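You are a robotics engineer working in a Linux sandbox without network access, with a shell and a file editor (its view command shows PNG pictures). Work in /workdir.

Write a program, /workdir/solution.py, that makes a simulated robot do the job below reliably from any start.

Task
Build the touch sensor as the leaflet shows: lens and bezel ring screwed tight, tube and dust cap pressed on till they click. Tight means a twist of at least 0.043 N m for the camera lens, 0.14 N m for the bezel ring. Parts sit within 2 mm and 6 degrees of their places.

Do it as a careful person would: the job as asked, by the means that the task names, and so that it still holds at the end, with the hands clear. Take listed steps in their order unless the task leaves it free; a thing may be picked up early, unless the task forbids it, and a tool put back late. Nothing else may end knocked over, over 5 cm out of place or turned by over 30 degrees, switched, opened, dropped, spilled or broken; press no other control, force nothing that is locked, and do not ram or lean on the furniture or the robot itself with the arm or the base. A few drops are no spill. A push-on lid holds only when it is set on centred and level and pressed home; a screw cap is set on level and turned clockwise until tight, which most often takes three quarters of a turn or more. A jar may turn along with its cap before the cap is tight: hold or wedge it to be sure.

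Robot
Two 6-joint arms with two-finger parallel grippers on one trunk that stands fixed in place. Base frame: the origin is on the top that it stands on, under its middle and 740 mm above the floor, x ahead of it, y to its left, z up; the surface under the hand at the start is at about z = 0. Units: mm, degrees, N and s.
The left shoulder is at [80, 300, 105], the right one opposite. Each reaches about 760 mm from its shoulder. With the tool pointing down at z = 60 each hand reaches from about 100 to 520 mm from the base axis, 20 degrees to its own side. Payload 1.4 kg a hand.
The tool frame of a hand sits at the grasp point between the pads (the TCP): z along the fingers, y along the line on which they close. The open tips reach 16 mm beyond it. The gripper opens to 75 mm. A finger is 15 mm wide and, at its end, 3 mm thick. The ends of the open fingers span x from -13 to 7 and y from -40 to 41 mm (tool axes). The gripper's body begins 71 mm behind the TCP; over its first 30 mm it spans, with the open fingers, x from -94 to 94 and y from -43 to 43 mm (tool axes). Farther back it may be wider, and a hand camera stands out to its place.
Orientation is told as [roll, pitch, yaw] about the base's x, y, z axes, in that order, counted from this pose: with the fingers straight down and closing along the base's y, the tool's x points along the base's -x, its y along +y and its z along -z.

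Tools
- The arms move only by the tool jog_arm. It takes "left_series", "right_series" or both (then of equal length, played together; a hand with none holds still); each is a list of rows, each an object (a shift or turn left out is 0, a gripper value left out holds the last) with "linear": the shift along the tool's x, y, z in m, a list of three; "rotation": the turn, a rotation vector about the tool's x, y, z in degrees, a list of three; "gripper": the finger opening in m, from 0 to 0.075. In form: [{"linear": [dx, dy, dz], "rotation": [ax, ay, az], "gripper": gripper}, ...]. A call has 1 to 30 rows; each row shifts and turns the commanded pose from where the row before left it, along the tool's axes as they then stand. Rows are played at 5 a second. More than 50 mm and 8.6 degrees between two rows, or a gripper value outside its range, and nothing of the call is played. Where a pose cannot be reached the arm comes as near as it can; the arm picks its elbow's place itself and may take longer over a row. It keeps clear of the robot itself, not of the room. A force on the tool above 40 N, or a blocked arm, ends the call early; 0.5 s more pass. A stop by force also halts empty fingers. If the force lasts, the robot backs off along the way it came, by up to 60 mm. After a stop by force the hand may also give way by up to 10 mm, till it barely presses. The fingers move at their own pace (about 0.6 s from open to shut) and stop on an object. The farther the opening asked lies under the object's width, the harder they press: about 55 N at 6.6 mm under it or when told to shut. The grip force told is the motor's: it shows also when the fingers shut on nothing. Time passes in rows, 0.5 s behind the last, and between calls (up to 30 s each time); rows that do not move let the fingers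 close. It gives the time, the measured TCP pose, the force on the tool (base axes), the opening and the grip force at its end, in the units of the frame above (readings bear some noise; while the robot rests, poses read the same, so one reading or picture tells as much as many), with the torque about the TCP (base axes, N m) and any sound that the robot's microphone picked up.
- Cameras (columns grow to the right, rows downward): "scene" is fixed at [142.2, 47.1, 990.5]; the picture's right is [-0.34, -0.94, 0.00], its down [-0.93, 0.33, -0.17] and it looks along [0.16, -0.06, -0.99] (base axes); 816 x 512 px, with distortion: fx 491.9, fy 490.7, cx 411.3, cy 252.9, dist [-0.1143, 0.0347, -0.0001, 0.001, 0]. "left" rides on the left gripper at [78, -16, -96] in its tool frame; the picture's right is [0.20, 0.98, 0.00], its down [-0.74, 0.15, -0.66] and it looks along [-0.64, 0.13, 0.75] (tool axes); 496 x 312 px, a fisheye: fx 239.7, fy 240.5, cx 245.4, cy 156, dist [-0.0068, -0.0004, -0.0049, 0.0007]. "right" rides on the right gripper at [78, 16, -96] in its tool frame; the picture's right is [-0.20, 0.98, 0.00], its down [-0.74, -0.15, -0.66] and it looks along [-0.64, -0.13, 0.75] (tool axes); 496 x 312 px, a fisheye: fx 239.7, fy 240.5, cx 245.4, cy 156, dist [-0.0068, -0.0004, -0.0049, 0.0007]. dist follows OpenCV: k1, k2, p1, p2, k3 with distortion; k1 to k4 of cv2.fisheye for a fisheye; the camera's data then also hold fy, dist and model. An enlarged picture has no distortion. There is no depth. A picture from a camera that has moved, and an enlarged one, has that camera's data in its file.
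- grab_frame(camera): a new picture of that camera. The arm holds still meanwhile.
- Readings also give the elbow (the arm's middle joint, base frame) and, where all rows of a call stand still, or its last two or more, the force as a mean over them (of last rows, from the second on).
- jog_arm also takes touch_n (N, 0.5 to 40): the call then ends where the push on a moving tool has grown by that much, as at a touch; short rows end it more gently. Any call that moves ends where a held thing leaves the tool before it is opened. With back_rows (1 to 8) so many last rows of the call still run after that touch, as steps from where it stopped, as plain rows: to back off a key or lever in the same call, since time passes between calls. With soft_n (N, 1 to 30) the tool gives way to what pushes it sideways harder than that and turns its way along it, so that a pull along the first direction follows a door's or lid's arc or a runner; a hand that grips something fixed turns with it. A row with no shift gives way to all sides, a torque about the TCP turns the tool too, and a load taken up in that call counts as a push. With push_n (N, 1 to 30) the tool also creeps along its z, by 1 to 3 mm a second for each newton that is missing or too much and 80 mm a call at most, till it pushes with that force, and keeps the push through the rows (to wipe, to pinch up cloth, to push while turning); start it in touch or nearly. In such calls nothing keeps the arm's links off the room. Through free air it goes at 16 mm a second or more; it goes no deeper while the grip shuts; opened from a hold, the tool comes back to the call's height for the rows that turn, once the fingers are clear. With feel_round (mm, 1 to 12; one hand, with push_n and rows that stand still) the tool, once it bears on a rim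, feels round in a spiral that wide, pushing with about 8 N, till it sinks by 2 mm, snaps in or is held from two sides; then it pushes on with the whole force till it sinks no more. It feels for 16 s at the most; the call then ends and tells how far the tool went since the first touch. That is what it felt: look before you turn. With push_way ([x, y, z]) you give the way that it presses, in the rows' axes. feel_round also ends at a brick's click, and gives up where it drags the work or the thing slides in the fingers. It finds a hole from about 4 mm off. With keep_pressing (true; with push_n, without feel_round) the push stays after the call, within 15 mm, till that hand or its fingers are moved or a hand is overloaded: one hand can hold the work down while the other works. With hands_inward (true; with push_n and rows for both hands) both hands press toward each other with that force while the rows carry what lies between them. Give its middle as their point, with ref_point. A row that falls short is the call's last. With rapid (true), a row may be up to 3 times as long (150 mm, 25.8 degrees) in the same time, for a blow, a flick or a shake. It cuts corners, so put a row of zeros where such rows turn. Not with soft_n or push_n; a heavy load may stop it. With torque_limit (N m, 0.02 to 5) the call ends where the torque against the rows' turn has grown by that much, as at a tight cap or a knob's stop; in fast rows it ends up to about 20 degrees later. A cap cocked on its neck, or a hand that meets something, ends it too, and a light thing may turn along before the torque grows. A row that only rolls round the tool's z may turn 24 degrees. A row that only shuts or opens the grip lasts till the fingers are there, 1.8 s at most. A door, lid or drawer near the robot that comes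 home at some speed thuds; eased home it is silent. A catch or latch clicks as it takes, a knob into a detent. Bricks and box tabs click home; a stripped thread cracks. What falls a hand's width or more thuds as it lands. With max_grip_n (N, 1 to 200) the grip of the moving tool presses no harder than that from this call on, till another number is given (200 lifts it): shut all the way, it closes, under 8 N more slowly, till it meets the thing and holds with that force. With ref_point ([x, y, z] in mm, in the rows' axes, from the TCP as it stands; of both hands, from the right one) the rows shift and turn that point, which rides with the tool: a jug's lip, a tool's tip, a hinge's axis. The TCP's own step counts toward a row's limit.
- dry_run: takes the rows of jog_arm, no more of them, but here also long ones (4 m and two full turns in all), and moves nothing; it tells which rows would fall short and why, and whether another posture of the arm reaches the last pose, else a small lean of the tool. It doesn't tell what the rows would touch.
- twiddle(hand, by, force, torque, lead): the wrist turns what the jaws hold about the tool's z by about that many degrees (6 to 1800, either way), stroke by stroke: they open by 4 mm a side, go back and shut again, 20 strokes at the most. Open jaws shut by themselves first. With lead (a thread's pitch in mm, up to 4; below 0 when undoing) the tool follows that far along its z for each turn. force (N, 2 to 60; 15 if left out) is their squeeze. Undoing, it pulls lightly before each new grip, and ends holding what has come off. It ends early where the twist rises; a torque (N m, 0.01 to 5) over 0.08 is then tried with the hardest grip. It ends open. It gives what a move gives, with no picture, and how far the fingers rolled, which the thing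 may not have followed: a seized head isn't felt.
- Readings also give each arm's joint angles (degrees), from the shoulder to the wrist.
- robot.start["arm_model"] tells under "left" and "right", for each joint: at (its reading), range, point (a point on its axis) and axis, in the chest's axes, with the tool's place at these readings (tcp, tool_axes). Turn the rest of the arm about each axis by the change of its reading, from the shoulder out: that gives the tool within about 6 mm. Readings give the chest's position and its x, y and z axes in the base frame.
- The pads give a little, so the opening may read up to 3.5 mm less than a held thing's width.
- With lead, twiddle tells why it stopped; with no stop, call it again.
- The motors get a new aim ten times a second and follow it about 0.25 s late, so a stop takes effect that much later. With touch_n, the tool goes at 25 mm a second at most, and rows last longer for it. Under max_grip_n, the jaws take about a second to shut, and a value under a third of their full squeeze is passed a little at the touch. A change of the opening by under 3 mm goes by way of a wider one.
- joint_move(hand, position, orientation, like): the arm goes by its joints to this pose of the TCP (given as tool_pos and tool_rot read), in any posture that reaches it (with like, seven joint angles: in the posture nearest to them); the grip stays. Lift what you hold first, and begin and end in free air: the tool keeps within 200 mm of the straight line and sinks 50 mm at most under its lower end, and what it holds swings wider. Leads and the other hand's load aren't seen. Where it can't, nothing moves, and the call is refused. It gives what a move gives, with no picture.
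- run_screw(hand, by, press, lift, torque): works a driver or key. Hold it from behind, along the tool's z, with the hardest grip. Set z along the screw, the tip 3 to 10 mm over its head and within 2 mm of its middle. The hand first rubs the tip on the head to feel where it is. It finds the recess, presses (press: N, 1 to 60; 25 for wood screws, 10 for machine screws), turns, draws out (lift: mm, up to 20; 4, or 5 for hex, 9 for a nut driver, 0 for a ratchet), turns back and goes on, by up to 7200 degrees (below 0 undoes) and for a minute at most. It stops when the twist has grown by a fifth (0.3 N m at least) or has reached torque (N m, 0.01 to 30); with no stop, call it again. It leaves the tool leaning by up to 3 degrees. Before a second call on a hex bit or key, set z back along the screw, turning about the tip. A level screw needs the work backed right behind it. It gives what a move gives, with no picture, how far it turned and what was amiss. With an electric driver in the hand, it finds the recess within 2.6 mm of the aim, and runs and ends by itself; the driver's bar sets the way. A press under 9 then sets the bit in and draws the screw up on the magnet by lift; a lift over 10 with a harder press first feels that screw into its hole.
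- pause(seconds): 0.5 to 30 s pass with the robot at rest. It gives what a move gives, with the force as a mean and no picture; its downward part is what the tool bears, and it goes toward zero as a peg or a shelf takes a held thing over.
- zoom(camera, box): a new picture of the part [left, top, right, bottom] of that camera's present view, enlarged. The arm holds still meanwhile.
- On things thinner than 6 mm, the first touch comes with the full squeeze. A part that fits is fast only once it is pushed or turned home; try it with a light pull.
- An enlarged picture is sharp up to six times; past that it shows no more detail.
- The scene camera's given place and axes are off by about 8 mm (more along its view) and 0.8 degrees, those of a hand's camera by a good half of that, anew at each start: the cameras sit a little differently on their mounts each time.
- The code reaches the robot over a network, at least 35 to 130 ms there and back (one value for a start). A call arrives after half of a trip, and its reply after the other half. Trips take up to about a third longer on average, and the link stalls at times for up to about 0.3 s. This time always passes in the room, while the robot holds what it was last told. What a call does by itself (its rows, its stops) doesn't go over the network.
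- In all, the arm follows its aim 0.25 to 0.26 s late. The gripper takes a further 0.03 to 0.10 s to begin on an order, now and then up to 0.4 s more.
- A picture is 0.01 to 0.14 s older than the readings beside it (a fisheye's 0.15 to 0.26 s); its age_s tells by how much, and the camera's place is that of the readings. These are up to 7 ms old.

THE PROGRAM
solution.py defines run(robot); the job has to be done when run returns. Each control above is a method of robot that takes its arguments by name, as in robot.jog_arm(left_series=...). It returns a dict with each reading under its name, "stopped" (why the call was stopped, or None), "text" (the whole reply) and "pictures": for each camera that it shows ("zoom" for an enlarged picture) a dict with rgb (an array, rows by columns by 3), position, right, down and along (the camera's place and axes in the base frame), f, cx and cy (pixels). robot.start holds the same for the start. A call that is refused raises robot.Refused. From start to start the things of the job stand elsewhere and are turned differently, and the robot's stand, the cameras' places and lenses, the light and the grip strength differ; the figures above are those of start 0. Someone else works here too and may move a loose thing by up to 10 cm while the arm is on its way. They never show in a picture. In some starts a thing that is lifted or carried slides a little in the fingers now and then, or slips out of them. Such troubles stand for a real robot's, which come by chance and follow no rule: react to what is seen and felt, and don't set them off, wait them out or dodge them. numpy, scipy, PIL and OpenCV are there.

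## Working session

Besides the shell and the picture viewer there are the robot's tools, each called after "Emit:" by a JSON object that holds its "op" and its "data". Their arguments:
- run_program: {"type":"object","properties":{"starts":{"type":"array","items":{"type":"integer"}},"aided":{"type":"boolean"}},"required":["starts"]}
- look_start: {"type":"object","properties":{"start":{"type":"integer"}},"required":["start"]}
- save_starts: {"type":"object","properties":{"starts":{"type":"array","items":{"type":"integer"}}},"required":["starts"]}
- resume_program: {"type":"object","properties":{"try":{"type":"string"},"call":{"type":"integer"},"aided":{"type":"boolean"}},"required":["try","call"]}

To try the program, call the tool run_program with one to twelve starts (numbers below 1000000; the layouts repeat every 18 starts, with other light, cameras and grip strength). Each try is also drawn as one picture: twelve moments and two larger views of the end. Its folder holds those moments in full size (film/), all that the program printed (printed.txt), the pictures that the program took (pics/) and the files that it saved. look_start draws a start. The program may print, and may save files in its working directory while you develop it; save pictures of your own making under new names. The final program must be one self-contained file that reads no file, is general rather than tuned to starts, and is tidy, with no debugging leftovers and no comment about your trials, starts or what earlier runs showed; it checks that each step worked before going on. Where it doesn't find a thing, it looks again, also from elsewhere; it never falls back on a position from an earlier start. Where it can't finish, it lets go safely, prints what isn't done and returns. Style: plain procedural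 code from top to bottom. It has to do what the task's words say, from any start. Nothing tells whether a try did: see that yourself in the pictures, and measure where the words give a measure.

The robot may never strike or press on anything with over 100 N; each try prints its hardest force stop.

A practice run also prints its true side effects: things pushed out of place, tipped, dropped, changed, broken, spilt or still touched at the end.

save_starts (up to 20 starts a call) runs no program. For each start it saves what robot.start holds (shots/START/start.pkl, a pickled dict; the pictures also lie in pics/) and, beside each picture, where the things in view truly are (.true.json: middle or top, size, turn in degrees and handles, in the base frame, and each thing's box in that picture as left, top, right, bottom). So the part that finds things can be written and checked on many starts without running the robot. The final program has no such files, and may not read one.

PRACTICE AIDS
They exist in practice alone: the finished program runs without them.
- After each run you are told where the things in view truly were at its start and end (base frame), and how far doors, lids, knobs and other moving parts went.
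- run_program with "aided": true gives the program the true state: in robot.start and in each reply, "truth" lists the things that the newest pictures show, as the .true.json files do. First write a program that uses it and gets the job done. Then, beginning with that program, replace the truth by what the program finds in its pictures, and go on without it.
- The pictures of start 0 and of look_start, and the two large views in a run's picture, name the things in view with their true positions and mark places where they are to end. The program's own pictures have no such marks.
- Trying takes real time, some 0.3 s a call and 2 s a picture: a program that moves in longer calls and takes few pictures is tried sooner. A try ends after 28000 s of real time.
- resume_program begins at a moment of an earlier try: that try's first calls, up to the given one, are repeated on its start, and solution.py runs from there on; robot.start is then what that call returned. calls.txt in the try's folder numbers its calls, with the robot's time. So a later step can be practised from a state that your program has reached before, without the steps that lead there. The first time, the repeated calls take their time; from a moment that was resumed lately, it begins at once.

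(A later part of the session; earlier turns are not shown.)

View /workdir/pics/lay0.png

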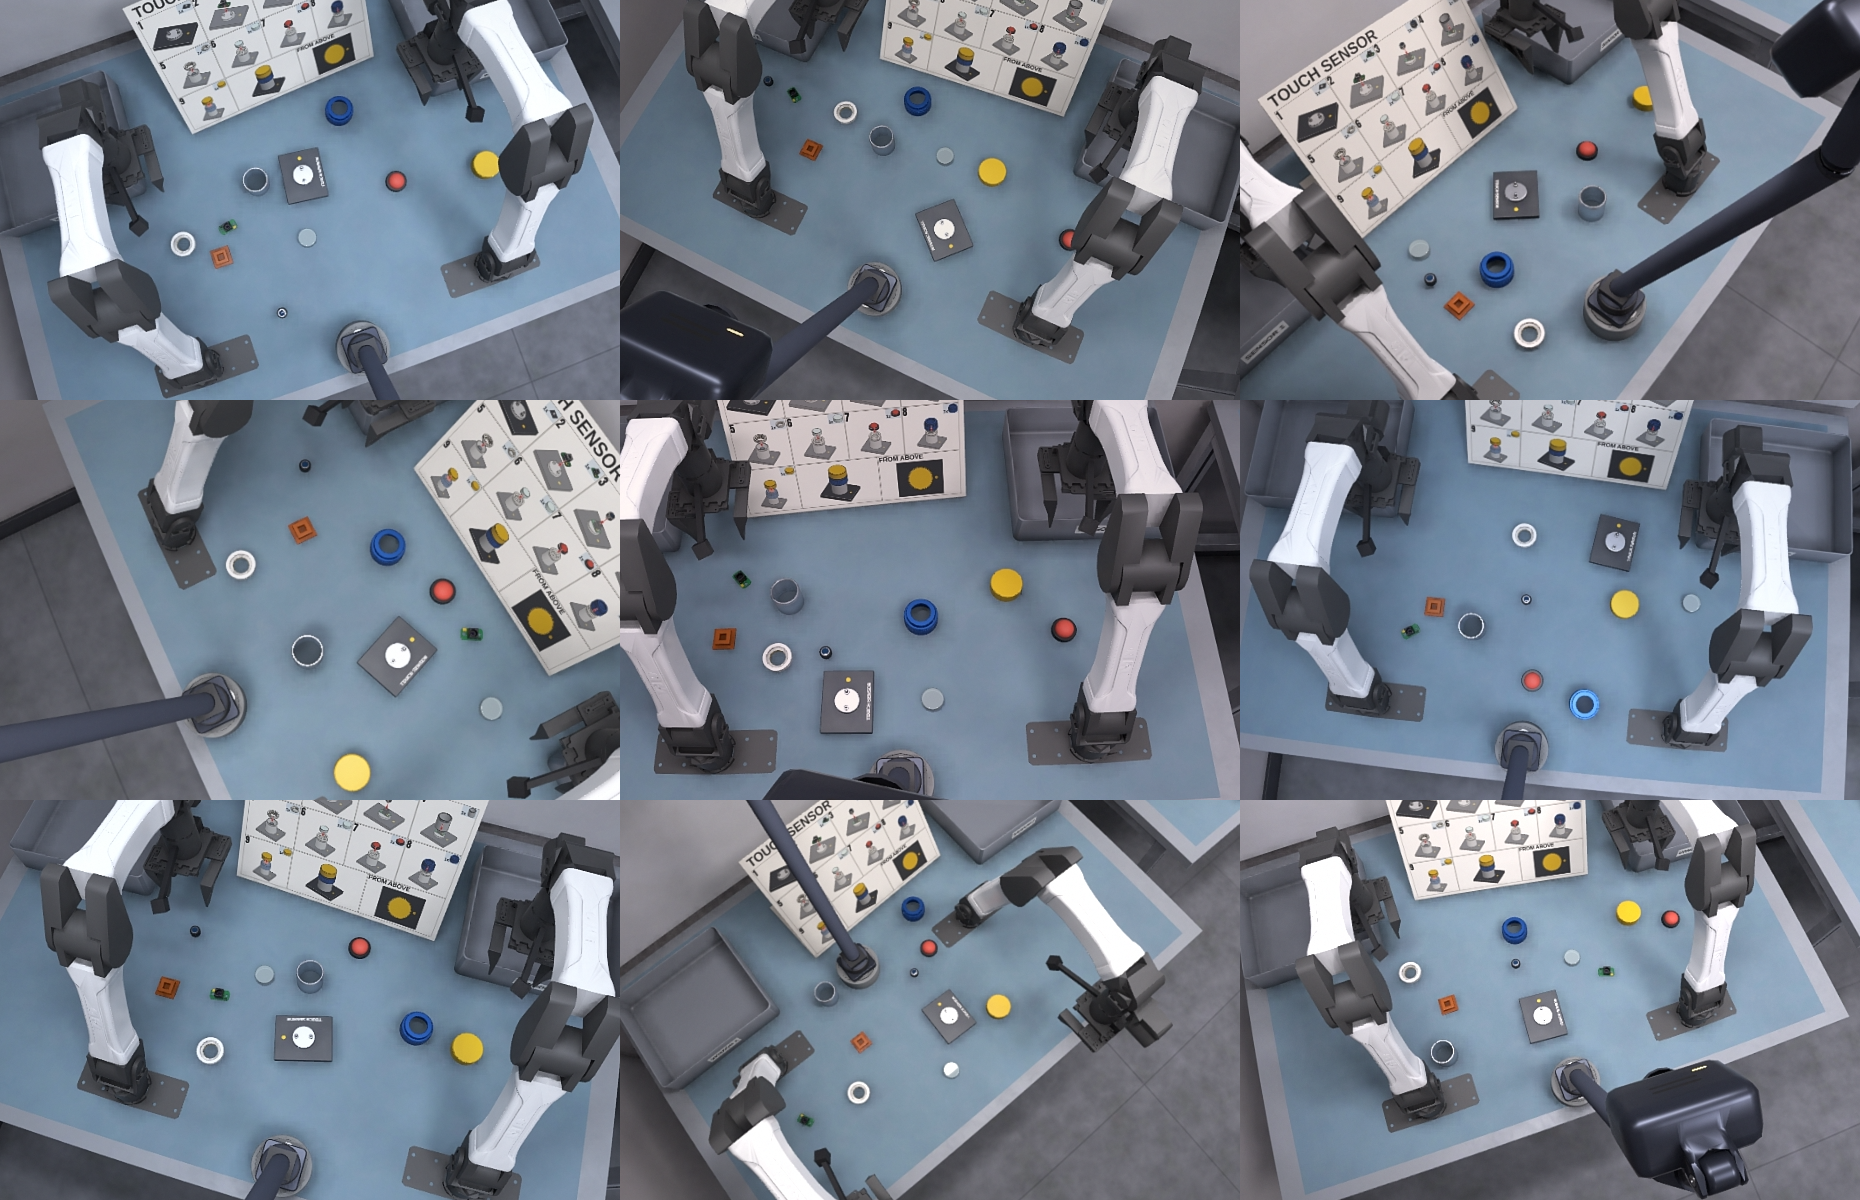

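View /workdir/pics/lay1.png

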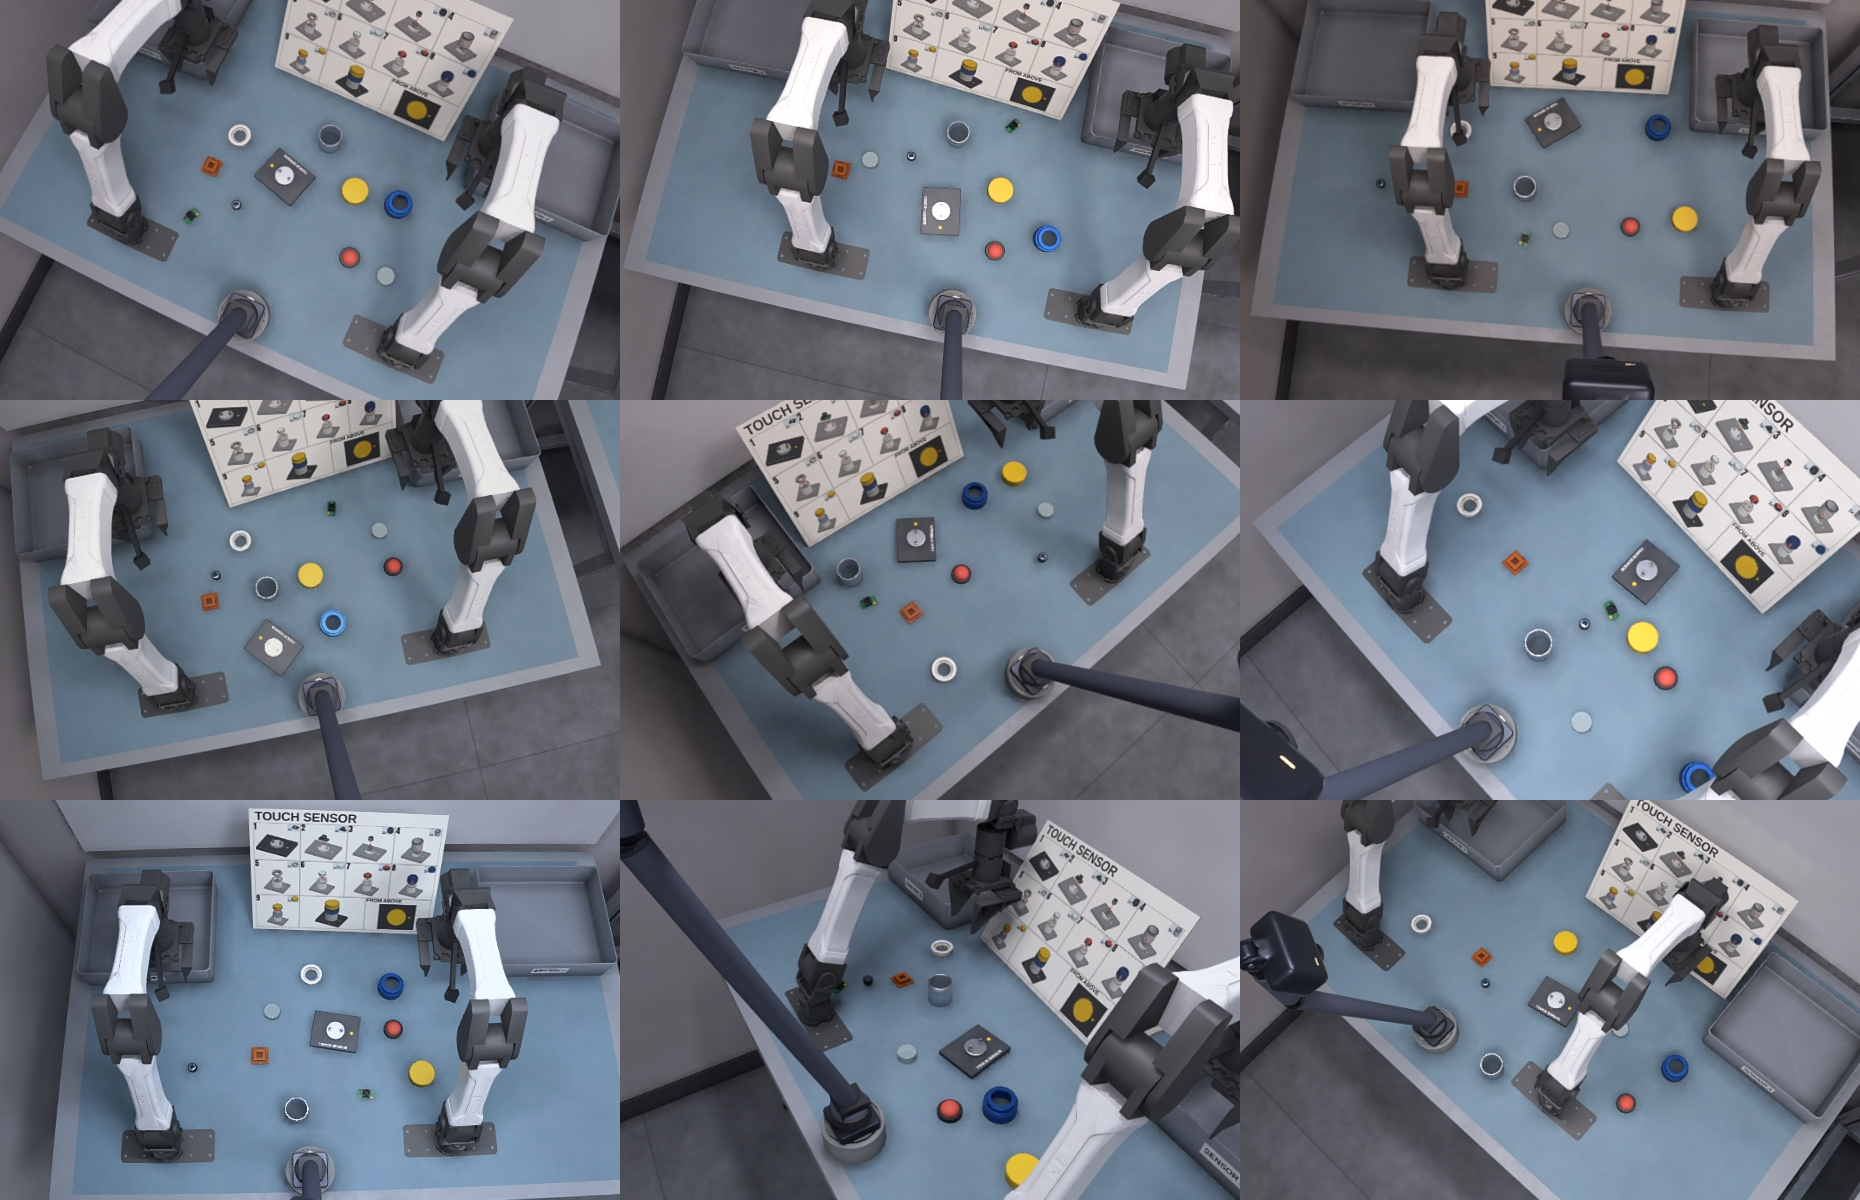

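```bash
cd /workdir; cat > solution.py <<'E'
import numpy as np, os, sys, time
def run(robot):
    print(os.getcwd(), sys.version)
    def show(tag,r):
        print(tag, r['t'], r['left_tool_pos'], r['left_tool_rot'], r['left_wrist_force'], r['left_torque'], r['left_joint angles'], r['left_grip_width'], r['stopped'], list(r['pictures']), round(time.time()-t0,1))
    t0=time.time()
    r=robot.jog_arm(left_series=[{'linear':[0,0,0]}]); show('zero',r); print(r['text'])
    r=robot.jog_arm(left_series=[{'linear':[0,0,0]}]); show('zero',r)
    r=robot.jog_arm(left_series=[{'linear':[0.02,0,0]}]*4); show('x-80',r)
    r=robot.pause(seconds=1); show('pause',r); print(r['text'])
    for ax in range(3):
        for sg in (1,-1):
            for i in range(8):
                d=[0,0,0]; d[ax]=0.001*sg
                r=robot.jog_arm(left_series=[{'linear':d}]); show(f'ax{ax} {sg}',r)
    r=robot.dry_run(left_series=[{'linear':[0,-0.3,0]},{'linear':[0,-0.3,0]}]); print(r)
    r=robot.joint_move(hand='left',position=[300,150,120],orientation=[0,0,-30]); show('jm',r); print(r['text'])
    r=robot.grab_frame(camera='left'); print(r['text'], {k:v for k,v in r['pictures']['left'].items() if k!='rgb'}, time.time()-t0)
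    r=robot.zoom(camera='left',box=[150,60,350,200]); print(r['text'], {k:(v if k!='rgb' else v.shape) for k,v in r['pictures']['zoom'].items()}, time.time()-t0)
    r=robot.zoom(camera='left',box=[200,60,300,160]); print(r['text'], {k:(v if k!='rgb' else v.shape) for k,v in r['pictures']['zoom'].items()}, time.time()-t0)
    r=robot.zoom(camera='left',box=[0,0,496,312]); print(r['text'], {k:(v if k!='rgb' else v.shape) for k,v in r['pictures']['zoom'].items()}, time.time()-t0)
    r=robot.zoom(camera='left',box=[20,10,120,70]); print(r['text'], {k:(v if k!='rgb' else v.shape) for k,v in r['pictures']['zoom'].items()}, time.time()-t0)
E
```

```text
(no output)
```

Emit:
{"op": "run_program", "data": {"starts": [0], "aided": true}}

```text
start 0: the program ran to its end; ended at 49 s after 59 calls; force stops 0; side effects: none; picture: runs/003_start0/film.png
truly, at the start (base frame, mm): sensor foot middle [358.0, -3.0, 15.0], turned -7.0 degrees; camera board middle [309.0, 174.0, 8.0], turned -80.0 degrees; light ring middle [304.0, 269.0, 7.0], turned 170.0 degrees; acrylic disc middle [236.0, 30.0, 7.0], turned 119.0 degrees; gel dome middle [285.0, -178.0, 11.0], turned 111.0 degrees; camera lens middle [112.0, 124.0, 10.0], turned -34.0 degrees; sensor tube middle [372.0, 90.0, 24.0], turned 102.0 degrees; bezel ring middle [463.0, -118.0, 17.0], turned 176.0 degrees; dust cap middle [256.0, -365.0, 11.0], turned 76.0 degrees; lens holder middle [255.0, 205.0, 6.0], turned -90.0 degrees; first sensor tote middle [560.0, 460.0, 38.0], turned -90.0 degrees; second sensor tote middle [560.0, -460.0, 38.0], turned -90.0 degrees; leaflet middle [634.0, -14.0, 133.0], turned -85.0 degrees
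truly, at the end (base frame, mm): sensor foot middle [358.0, -3.0, 15.0], turned -7.0 degrees; camera board middle [309.0, 174.0, 8.0], turned -80.0 degrees; light ring middle [304.0, 269.0, 7.0], turned 170.0 degrees; acrylic disc middle [236.0, 30.0, 7.0], turned 119.0 degrees; gel dome middle [285.0, -178.0, 11.0], turned 111.0 degrees; camera lens middle [112.0, 124.0, 10.0], turned -34.0 degrees; sensor tube middle [372.0, 90.0, 24.0], turned 102.0 degrees; bezel ring middle [463.0, -118.0, 17.0], turned 176.0 degrees; dust cap middle [256.0, -365.0, 11.0], turned 76.0 degrees; lens holder middle [255.0, 205.0, 6.0], turned -90.0 degrees; second sensor tote middle [560.0, -460.0, 38.0], turned -90.0 degrees; leaflet middle [634.0, -14.0, 133.0], turned -85.0 degrees; first sensor tote middle [560.0, 460.0, 38.0], turned -90.0 degrees
, 'yaw': -85.0, 'tilt': 0, 'foot_top_z': [0.0, 265.0]}], 'pictures': {}}
jm 47.7 [299.8, 150.3, 119.1] [-0.4, -0.7, -30.1] [-3.5, 2.1, -1.5] [0.02, 0.0, -0.05] [31.5, 11.2, 0.0, 93.5, 74.6, 89.6, 1.4] 75.0 None [] 49.1
t: 47.7
left_tool_pos: [299.8, 150.3, 119.1]
left_tool_rot: [-0.4, -0.7, -30.1]
left_wrist_force: [-3.5, 2.1, -1.5]
left_torque: [0.02, 0.0, -0.05]
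left_grip_width: 75.0
left_gripper_force: 0.2
left_joint angles: [31.5, 11.2, 0.0, 93.5, 74.6, 89.6, 1.4]
left_elbow: [124.2, 264.0, 363.3]
right_tool_pos: [398.4, -295.1, 125.2]
right_tool_rot: [0.6, 0.3, -0.2]
right_wrist_force: [0.0, -0.6, 0.1]
right_torque: [-0.02, 0.0, 0.01]
right_grip_width: 75.0
right_gripper_force: 0.0
right_joint angles: [0.5, 25.2, 0.0, 73.7, 81.4, 89.4, 0.7]
right_elbow: [190.5, -300.6, 343.9]
chest position: [-0.1, -0.2, 105.0]
chest axes: [[1.0, 0.0, 0.0], [0.0, 1.0, 0.0], [0.0, 0.0, 1.0]]
taken {'position': array([222.4, 178.2, 216.1]), 'right': array([ 0.3176,  0.9482, -0.0092]), 'down': array([ 0.7124, -0.2322,  0.6623]), 'along': array([ 0.6258, -0.2168, -0.7492]), 'f': 239.7, 'cx': 245.4, 'cy': 156.0, 'fy': 240.5, 'dist': array([-0.0068, -0.0004, -0.0049,  0.0007]), 'model': 'fisheye', 'age_s': 0.197} 51.23224353790283
2.19 times; it has an f, cx and cy of its own {'position': array([222. , 178.1, 216.3]), 'right': array([ 0.3185,  0.9479, -0.0088]), 'down': array([ 0.713 , -0.2335,  0.6611]), 'along': array([ 0.6246, -0.2168, -0.7502]), 'f': 525.0, 'cx': 234.7, 'cy': 315.0, 'age_s': 0.177, 'rgb': (496, 496, 3)} 52.65489459037781
4.61 times; it has an f, cx and cy of its own {'position': array([221.9, 178.2, 216.3]), 'right': array([ 0.3191,  0.9477, -0.009 ]), 'down': array([ 0.7135, -0.2339,  0.6605]), 'along': array([ 0.6238, -0.2172, -0.7508]), 'f': 1105.7, 'cx': 224.2, 'cy': 476.5, 'age_s': 0.193, 'rgb': (496, 496, 3)} 54.005863904953
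0.48 times; it has an f, cx and cy of its own {'position': array([221.9, 178.3, 216.4]), 'right': array([ 0.319 ,  0.9477, -0.0089]), 'down': array([ 0.7136, -0.234 ,  0.6604]), 'along': array([ 0.6237, -0.2171, -0.7509]), 'f': 115.6, 'cx': 247.8, 'cy': 247.8, 'age_s': 0.186, 'rgb': (496, 496, 3)} 55.38871693611145
1.20 times; it has an f, cx and cy of its own {'position': array([221.9, 178.3, 216.4]), 'right': array([ 0.319 ,  0.9477, -0.0089]), 'down': array([ 0.7136, -0.234 ,  0.6603]), 'along': array([ 0.6237, -0.217 , -0.7509]), 'f': 287.0, 'cx': 615.3, 'cy': 615.3, 'age_s': 0.179, 'rgb': (496, 496, 3)} 56.51687812805176
```

```bash
cd /workdir; d=$(ls -d runs/* | tail -1); cut -c1-420 $d/printed.txt; ls $d/pics | grep png | wc -l
```

```text
/workdir/runs/003_start0 3.13.15 (main, Aug  5 2026, 12:25:43) [GCC 15.3.0]
zero 0.9 [398.3, 293.8, 120.1] [-0.7, 0.1, 0.3] [-0.2, -0.8, -0.6] [0.0, -0.02, 0.03] [0.6, 24.9, 0.0, 75.3, 79.9, 89.3, 0.9] 75.0 None [] 0.8
t: 0.9
left_tool_pos: [398.3, 293.8, 120.1]
left_tool_rot: [-0.7, 0.1, 0.3]
left_wrist_force: [-0.2, -0.8, -0.6]
left_mean force: [0.49, -0.18, -0.24]
left_torque: [0.0, -0.02, 0.03]
left_grip_width: 75.0
left_gripper_force: 0.0
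left_joint angles: [0.6, 24.9, 0.0, 75.3, 79.9, 89.3, 0.9]
left_elbow: [192.7, 300.8, 344.0]
right_tool_pos: [398.4, -294.8, 125.1]
right_tool_rot: [0.6, 0.3, -0.1]
right_wrist_force: [-0.5, 0.2, 0.2]
right_mean force: [0.17, -0.09, -0.34]
right_torque: [-0.01, 0.02, -0.02]
right_grip_width: 75.0
right_gripper_force: 0.1
right_joint angles: [0.5, 25.2, 0.0, 73.7, 81.4, 89.4, 0.7]
right_elbow: [190.5, -300.6, 343.9]
left joints allow a turn about the tool's z of: [120.0, -120.0]
chest position: [-0.1, -0.2, 105.0]
chest axes: [[1.0, 0.0, 0.0], [0.0, 1.0, 0.0], [0.0, 0.0, 1.0]]
zero 1.7 [398.3, 293.8, 120.1] [-0.7, 0.1, 0.3] [-0.2, -0.2, 0.8] [0.01, 0.0, -0.01] [0.6, 24.9, 0.0, 75.3, 79.9, 89.3, 0.9] 75.0 None [] 1.5
x-80 3.2 [315.7, 294.1, 121.9] [-0.6, 1.5, 0.2] [1.1, 0.4, 1.4] [-0.03, -0.02, -0.01] [0.8, 7.4, 0.0, 97.8, 76.3, 89.3, 0.9] 75.0 None [] 3.0
pause 4.8 [317.5, 293.9, 121.1] [-0.6, 0.9, 0.2] [2.6, 0.4, 0.6] [0.0, 0.01, -0.04] [0.8, 7.2, 0.0, 98.0, 75.7, 89.3, 0.9] 75.0 None [] 4.2
t: 4.8
left_tool_pos: [317.5, 293.9, 121.1]
left_tool_rot: [-0.6, 0.9, 0.2]
left_wrist_force: [2.6, 0.4, 0.6]
left_mean force: [2.17, 0.1, 1.02]
left_torque: [0.0, 0.01, -0.04]
left_grip_width: 75.0
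left_gripper_force: 0.2
left_joint angles: [0.8, 7.2, 0.0, 98.0, 75.7, 89.3, 0.9]
left_elbow: [114.2, 298.9, 368.8]
right_tool_pos: [398.4, -294.8, 125.1]
right_tool_rot: [0.6, 0.3, -0.2]
right_wrist_force: [0.4, -0.3, -0.3]
right_mean force: [0.0, 0.11, 0.08]
right_torque: [-0.01, -0.02, 0.02]
right_grip_width: 75.0
right_gripper_force: 0.1
right_joint angles: [0.5, 25.2, 0.0, 73.7, 81.4, 89.4, 0.7]
right_elbow: [190.5, -300.6, 343.9]
chest position: [-0.1, -0.2, 105.0]
chest axes: [[1.0, 0.0, 0.0], [0.0, 1.0, 0.0], [0.0, 0.0, 1.0]]
ax0 1 5.7 [317.5, 293.9, 121.1] [-0.6, 0.9, 0.2] [2.6, -0.1, 1.3] [0.0, 0.05, 0.0] [0.8, 7.2, 0.0, 98.0, 75.7, 89.3, 0.9] 75.0 None [] 5.1
ax0 1 6.5 [316.7, 294.0, 119.9] [-0.6, 1.1, 0.2] [2.3, 0.8, 0.7] [0.0, -0.02, -0.01] [0.8, 7.2, 0.0, 98.3, 75.6, 89.3, 0.9] 75.0 None [] 6.6
ax0 1 7.4 [316.2, 294.0, 119.5] [-0.6, 1.1, 0.2] [1.9, 1.0, 0.9] [0.02, 0.07, 0.0] [0.8, 7.2, 0.0, 98.4, 75.5, 89.3, 0.9] 75.0 None [] 7.3
ax0 1 8.5 [315.1, 293.8, 119.2] [-0.6, 1.1, 0.1] [2.7, 0.6, 1.1] [-0.01, 0.05, -0.02] [0.8, 6.9, 0.0, 98.7, 75.4, 89.3, 0.9] 75.0 None [] 8.0
ax0 1 9.3 [314.6, 293.9, 119.0] [-0.6, 1.1, 0.1] [2.7, -0.8, 0.7] [-0.01, 0.05, -0.04] [0.8, 6.8, 0.0, 99.0, 75.4, 89.3, 0.9] 75.0 None [] 8.6
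ax0 1 10.2 [313.8, 294.1, 119.0] [-0.6, 1.1, 0.2] [2.6, 0.9, 1.5] [-0.03, 0.05, -0.02] [0.8, 6.5, 0.0, 99.2, 75.3, 89.3, 0.9] 75.0 None [] 9.3
ax0 1 11.1 [311.6, 293.8, 119.1] [-0.6, 1.1, 0.1] [2.1, 0.3, 0.6] [0.0, 0.02, 0.01] [0.8, 6.1, 0.0, 99.8, 75.2, 89.3, 0.9] 75.0 None [] 9.9
ax0 1 11.9 [311.1, 293.9, 119.0] [-0.6, 1.1, 0.1] [2.1, -0.3, 0.8] [0.01, 0.03, 0.02] [0.8, 6.0, 0.0, 99.9, 75.2, 89.3, 0.9] 75.0 None [] 11.4
ax0 -1 12.8 [310.5, 294.1, 118.8] [-0.6, 1.1, 0.2] [1.0, 0.5, 0.5] [0.01, 0.05, -0.04] [0.8, 5.9, 0.0, 100.1, 75.2, 89.3, 0.9] 75.0 None [] 12.1
ax0 -1 13.6 [310.4, 294.1, 118.8] [-0.6, 1.1, 0.2] [1.3, 0.3, 0.9] [0.01, 0.05, -0.01] [0.8, 5.9, 0.0, 100.1, 75.2, 89.3, 0.9] 75.0 None [] 12.7
ax0 -1 14.5 [310.3, 294.0, 118.8] [-0.6, 1.2, 0.2] [0.9, 0.2, -0.5] [0.02, 0.02, -0.03] [0.8, 5.9, 0.0, 100.1, 75.2, 89.3, 0.9] 75.0 None [] 13.3
ax0 -1 15.4 [310.4, 294.1, 118.7] [-0.6, 1.2, 0.2] [-1.2, 0.1, -1.0] [0.0, 0.04, 0.02] [0.8, 5.9, 0.0, 100.1, 75.2, 89.3, 0.9] 75.0 None [] 13.9
ax0 -1 16.2 [310.3, 294.0, 118.7] [-0.6, 1.2, 0.2] [-1.6, -0.1, -0.6] [0.01, 0.0, 0.01] [0.8, 5.9, 0.0, 100.0, 75.2, 89.3, 0.9] 75.0 None [] 14.5
ax0 -1 17.1 [310.5, 294.2, 118.7] [-0.6, 1.2, 0.2] [-0.8, 0.4, -0.6] [0.02, 0.02, -0.05] [0.7, 5.9, 0.0, 100.0, 75.2, 89.3, 0.9] 75.0 None [] 16.0
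ax0 -1 18.0 [310.7, 294.1, 118.6] [-0.6, 1.1, 0.2] [-3.0, -0.6, -1.1] [-0.02, 0.01, 0.01] [0.7, 5.9, 0.0, 100.0, 75.1, 89.3, 0.9] 75.0 None [] 16.8
ax0 -1 18.8 [311.0, 294.6, 118.8] [-0.6, 1.1, 0.3] [-2.9, -0.4, -1.2] [-0.01, 0.07, -0.03] [0.6, 6.0, 0.0, 100.0, 75.1, 89.3, 0.9] 75.0 None [] 17.3
ax1 1 19.7 [311.6, 294.8, 118.9] [-0.6, 1.0, 0.3] [-1.7, -0.4, -1.8] [-0.02, 0.03, -0.03] [0.6, 6.0, 0.0, 99.9, 75.1, 89.3, 0.9] 75.0 None [] 18.1
ax1 1 20.6 [312.6, 295.1, 119.9] [-0.6, 0.7, 0.3] [-2.0, -0.2, -1.2] [0.0, 0.02, 0.01] [0.6, 6.0, 0.0, 99.6, 75.1, 89.3, 0.9] 75.0 None [] 18.8
ax1 1 21.4 [312.8, 295.4, 119.6] [-0.6, 0.8, 0.4] [-1.7, 0.5, -0.9] [0.02, 0.0, 0.02] [0.5, 6.1, 0.0, 99.6, 75.1, 89.3, 0.9] 75.0 None [] 19.8
ax1 1 22.3 [312.8, 295.5, 119.8] [-0.6, 0.8, 0.4] [-1.5, 0.1, -1.6] [0.03, -0.02, -0.01] [0.5, 6.1, 0.0, 99.5, 75.2, 89.3, 0.8] 75.0 None [] 21.4
ax1 1 23.1 [313.0, 296.3, 119.8] [-0.6, 0.8, 0.6] [-1.5, 0.1, -0.9] [-0.01, -0.01, -0.01] [0.2, 6.1, 0.0, 99.5, 75.2, 89.3, 0.8] 75.0 None [] 22.3
ax1 1 24.0 [312.9, 297.8, 120.1] [-0.6, 0.7, 0.7] [-0.6, -0.6, -0.4] [-0.01, 0.03, 0.04] [0.0, 6.1, 0.0, 99.5, 75.1, 89.3, 0.6] 75.0 None [] 22.9
ax1 1 24.9 [313.0, 297.9, 120.1] [-0.6, 0.7, 0.6] [-0.2, -0.5, -0.9] [0.01, 0.02, -0.01] [-0.1, 6.1, 0.0, 99.5, 75.1, 89.3, 0.6] 75.0 None [] 24.0
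ax1 1 25.7 [313.0, 299.3, 120.0] [-0.6, 0.7, 0.7] [-1.0, -0.8, -0.7] [0.02, 0.01, 0.04] [-0.3, 6.1, 0.0, 99.5, 75.1, 89.4, 0.3] 75.0 None [] 24.7
ax1 -1 26.6 [313.1, 299.3, 120.1] [-0.6, 0.7, 0.6] [-1.1, -0.5, -0.2] [0.0, 0.01, 0.0] [-0.3, 6.1, 0.0, 99.5, 75.1, 89.4, 0.3] 75.0 None [] 25.4
ax1 -1 27.4 [313.2, 299.3, 120.1] [-0.6, 0.7, 0.6] [-1.5, -0.6, 0.2] [0.0, 0.01, 0.03] [-0.3, 6.1, 0.0, 99.5, 75.1, 89.4, 0.3] 75.0 None [] 27.1
ax1 -1 28.3 [313.2, 298.8, 120.0] [-0.6, 0.7, 0.6] [-1.9, -0.2, -0.9] [0.0, 0.02, 0.03] [-0.2, 6.1, 0.0, 99.5, 75.1, 89.3, 0.3] 75.0 None [] 28.0
ax1 -1 29.1 [313.4, 298.1, 120.0] [-0.6, 0.7, 0.5] [-1.2, -0.1, -1.5] [0.03, 0.02, -0.02] [-0.1, 6.1, 0.0, 99.4, 75.1, 89.3, 0.4] 75.0 None [] 28.7
ax1 -1 30.0 [313.5, 297.6, 120.0] [-0.7, 0.6, 0.4] [-1.2, -0.3, 0.1] [0.02, 0.01, 0.0] [0.0, 6.1, 0.0, 99.4, 75.1, 89.3, 0.4] 75.0 None [] 29.3
ax1 -1 30.9 [313.6, 297.6, 120.0] [-0.7, 0.6, 0.4] [-2.3, 0.9, -0.7] [0.02, 0.02, 0.02] [0.0, 6.1, 0.0, 99.4, 75.1, 89.3, 0.4] 75.0 None [] 30.3
ax1 -1 31.7 [313.6, 296.9, 120.0] [-0.7, 0.6, 0.3] [-1.7, 0.0, -0.2] [0.03, 0.02, 0.0] [0.2, 6.1, 0.0, 99.4, 75.1, 89.3, 0.4] 75.0 None [] 31.3
ax1 -1 32.6 [313.8, 296.1, 120.1] [-0.7, 0.6, 0.1] [-1.3, 0.2, -0.4] [0.02, 0.06, -0.04] [0.3, 6.1, 0.0, 99.4, 75.1, 89.3, 0.5] 75.0 None [] 32.8
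ax2 1 33.5 [313.9, 296.1, 120.1] [-0.7, 0.6, 0.1] [-1.8, 1.1, -0.5] [-0.02, 0.0, -0.03] [0.3, 6.1, 0.0, 99.4, 75.1, 89.3, 0.5] 75.0 None [] 33.5
ax2 1 34.3 [314.1, 295.7, 120.1] [-0.7, 0.5, 0.1] [-1.0, 0.6, -0.6] [-0.01, 0.04, -0.06] [0.4, 6.1, 0.0, 99.4, 75.0, 89.3, 0.5] 75.0 None [] 34.2
ax2 1 35.2 [314.8, 295.9, 119.7] [-0.7, 0.3, 0.1] [-0.9, 0.2, 0.0] [0.03, 0.04, -0.02] [0.4, 6.1, 0.0, 99.4, 74.8, 89.3, 0.5] 75.0 None [] 35.1
ax2 1 36.0 [315.7, 295.5, 119.6] [-0.7, 0.1, 0.1] [-1.0, 0.6, -0.2] [-0.02, 0.02, -0.02] [0.5, 6.1, 0.0, 99.4, 74.6, 89.3, 0.5] 75.0 None [] 36.2
ax2 1 36.9 [316.1, 295.5, 119.5] [-0.7, 0.0, 0.1] [-0.6, 0.9, 1.2] [-0.02, 0.06, -0.02] [0.5, 6.1, 0.0, 99.4, 74.5, 89.3, 0.6] 75.0 None [] 36.9
ax2 1 37.8 [317.3, 295.6, 119.3] [-0.7, -0.2, 0.1] [-0.2, 0.5, 0.3] [-0.02, 0.03, -0.04] [0.5, 6.1, 0.0, 99.4, 74.3, 89.3, 0.6] 75.0 None [] 38.3
ax2 1 38.6 [318.0, 295.2, 119.0] [-0.7, -0.4, 0.1] [-0.6, 0.3, 1.0] [0.01, 0.01, -0.04] [0.5, 6.1, 0.0, 99.4, 74.0, 89.3, 0.6] 75.0 None [] 39.0
ax2 1 39.5 [318.7, 295.2, 118.9] [-0.7, -0.6, 0.1] [0.6, 0.5, 1.3] [0.02, 0.05, -0.03] [0.5, 6.1, 0.0, 99.5, 73.8, 89.3, 0.6] 75.0 None [] 40.1
ax2 -1 40.3 [318.7, 295.2, 118.8] [-0.7, -0.6, 0.1] [0.6, 0.8, 1.0] [-0.01, 0.05, -0.02] [0.5, 6.1, 0.0, 99.5, 73.8, 89.3, 0.6] 75.0 None [] 41.1
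ax2 -1 41.2 [318.6, 295.1, 118.8] [-0.7, -0.6, 0.1] [-0.3, 0.5, 0.4] [-0.01, 0.03, -0.06] [0.6, 6.1, 0.0, 99.5, 73.8, 89.3, 0.6] 75.0 None [] 41.8
ax2 -1 42.0 [318.5, 295.0, 118.8] [-0.7, -0.5, 0.1] [0.0, 0.0, -1.4] [0.01, -0.02, -0.02] [0.6, 6.1, 0.0, 99.5, 73.9, 89.3, 0.6] 75.0 None [] 42.7
ax2 -1 42.9 [318.4, 295.1, 118.8] [-0.7, -0.5, 0.1] [-1.4, 0.4, 0.4] [-0.04, 0.04, -0.02] [0.5, 6.1, 0.0, 99.5, 73.9, 89.3, 0.6] 75.0 None [] 44.4
ax2 -1 43.8 [318.2, 295.1, 118.8] [-0.7, -0.4, 0.1] [-1.1, -0.4, 0.2] [0.02, 0.01, -0.02] [0.5, 6.1, 0.0, 99.5, 73.9, 89.3, 0.6] 75.0 None [] 45.2
ax2 -1 44.6 [318.2, 295.0, 118.9] [-0.7, -0.4, 0.1] [0.4, -0.9, 0.5] [-0.01, -0.03, -0.02] [0.6, 6.1, 0.0, 99.5, 73.9, 89.3, 0.7] 75.0 None [] 46.0
ax2 -1 45.5 [318.1, 294.9, 118.6] [-0.7, -0.4, 0.1] [-0.5, 0.9, -0.7] [0.01, 0.02, -0.02] [0.6, 6.1, 0.0, 99.5, 74.0, 89.3, 0.7] 75.0 None [] 46.7
ax2 -1 46.4 [317.9, 294.9, 118.7] [-0.7, -0.4, 0.1] [-0.6, 0.1, -1.0] [-0.01, -0.04, -0.03] [0.6, 6.1, 0.0, 99.4, 74.0, 89.3, 0.7] 75.0 None [] 47.5
{'stopped': None, 'text': 'left hand would fall short: row 2 (row 2: joint 4 at its end (1 is at the shoulder); short by 290.0 mm and 0.0 degrees; no clear posture reaches the last pose from here)', 'left hand would fall short': 'row 2 (row 2: joint 4 at its end (1 is at the shoulder); short by 290.0 mm and 0.0 degrees; no clear posture reaches the last pose from here)', 'truth': [{'name': 'sensor foot', 'centre': [3
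jm 47.7 [299.8, 150.3, 119.1] [-0.4, -0.7, -30.1] [-3.5, 2.1, -1.5] [0.02, 0.0, -0.05] [31.5, 11.2, 0.0, 93.5, 74.6, 89.6, 1.4] 75.0 None [] 49.1
t: 47.7
left_tool_pos: [299.8, 150.3, 119.1]
left_tool_rot: [-0.4, -0.7, -30.1]
left_wrist_force: [-3.5, 2.1, -1.5]
left_torque: [0.02, 0.0, -0.05]
left_grip_width: 75.0
left_gripper_force: 0.2
left_joint angles: [31.5, 11.2, 0.0, 93.5, 74.6, 89.6, 1.4]
left_elbow: [124.2, 264.0, 363.3]
right_tool_pos: [398.4, -295.1, 125.2]
right_tool_rot: [0.6, 0.3, -0.2]
right_wrist_force: [0.0, -0.6, 0.1]
right_torque: [-0.02, 0.0, 0.01]
right_grip_width: 75.0
right_gripper_force: 0.0
right_joint angles: [0.5, 25.2, 0.0, 73.7, 81.4, 89.4, 0.7]
right_elbow: [190.5, -300.6, 343.9]
chest position: [-0.1, -0.2, 105.0]
chest axes: [[1.0, 0.0, 0.0], [0.0, 1.0, 0.0], [0.0, 0.0, 1.0]]
taken {'position': array([222.4, 178.2, 216.1]), 'right': array([ 0.3176,  0.9482, -0.0092]), 'down': array([ 0.7124, -0.2322,  0.6623]), 'along': array([ 0.6258, -0.2168, -0.7492]), 'f': 239.7, 'cx': 245.4, 'cy': 156.0, 'fy': 240.5, 'dist': array([-0.0068, -0.0004, -0.0049,  0.0007]), 'model': 'fisheye', 'age_s': 0.197} 51.23224353790283
2.19 times; it has an f, cx and cy of its own {'position': array([222. , 178.1, 216.3]), 'right': array([ 0.3185,  0.9479, -0.0088]), 'down': array([ 0.713 , -0.2335,  0.6611]), 'along': array([ 0.6246, -0.2168, -0.7502]), 'f': 525.0, 'cx': 234.7, 'cy': 315.0, 'age_s': 0.177, 'rgb': (496, 496, 3)} 52.65489459037781
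4.61 times; it has an f, cx and cy of its own {'position': array([221.9, 178.2, 216.3]), 'right': array([ 0.3191,  0.9477, -0.009 ]), 'down': array([ 0.7135, -0.2339,  0.6605]), 'along': array([ 0.6238, -0.2172, -0.7508]), 'f': 1105.7, 'cx': 224.2, 'cy': 476.5, 'age_s': 0.193, 'rgb': (496, 496, 3)} 54.005863904953
0.48 times; it has an f, cx and cy of its own {'position': array([221.9, 178.3, 216.4]), 'right': array([ 0.319 ,  0.9477, -0.0089]), 'down': array([ 0.7136, -0.234 ,  0.6604]), 'along': array([ 0.6237, -0.2171, -0.7509]), 'f': 115.6, 'cx': 247.8, 'cy': 247.8, 'age_s': 0.186, 'rgb': (496, 496, 3)} 55.38871693611145
1.20 times; it has an f, cx and cy of its own {'position': array([221.9, 178.3, 216.4]), 'right': array([ 0.319 ,  0.9477, -0.0089]), 'down': array([ 0.7136, -0.234 ,  0.6603]), 'along': array([ 0.6237, -0.217 , -0.7509]), 'f': 287.0, 'cx': 615.3, 'cy': 615.3, 'age_s': 0.179, 'rgb': (496, 496, 3)} 56.51687812805176
8
```

```bash
cd /workdir; cat > mont.py <<'E'
import sys
from PIL import Image, ImageDraw
def mont(files,out,cols=3,scale=1.0,labels=None):
    ims=[Image.open(f).convert('RGB') if isinstance(f,str) else Image.fromarray(f) for f in files]
    ims=[i.resize((int(i.width*scale),int(i.height*scale)),Image.LANCZOS) if scale!=1 else i for i in ims]
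    w=max(i.width for i in ims);h=max(i.height for i in ims)
    rows=(len(ims)+cols-1)//cols
    W=Image.new('RGB',(w*min(cols,len(ims)),h*rows))
    d=ImageDraw.Draw(W)
    for k,i in enumerate(ims):
        W.paste(i,((k%cols)*w,(k//cols)*h))
        lab=labels[k] if labels else (files[k].split('/')[-1][:-4] if isinstance(files[k],str) else str(k))
        d.text(((k%cols)*w+3,(k//cols)*h+3),lab,fill=(255,255,0))
    W.save(out)
if __name__=='__main__':
    mont(sys.argv[3:],'/workdir/pics/m.png',int(sys.argv[1]),float(sys.argv[2]))
E
python3 mont.py 3 1 $(ls runs/003_start0/pics/*.png | tail -5)
```

```text
(no output)
```

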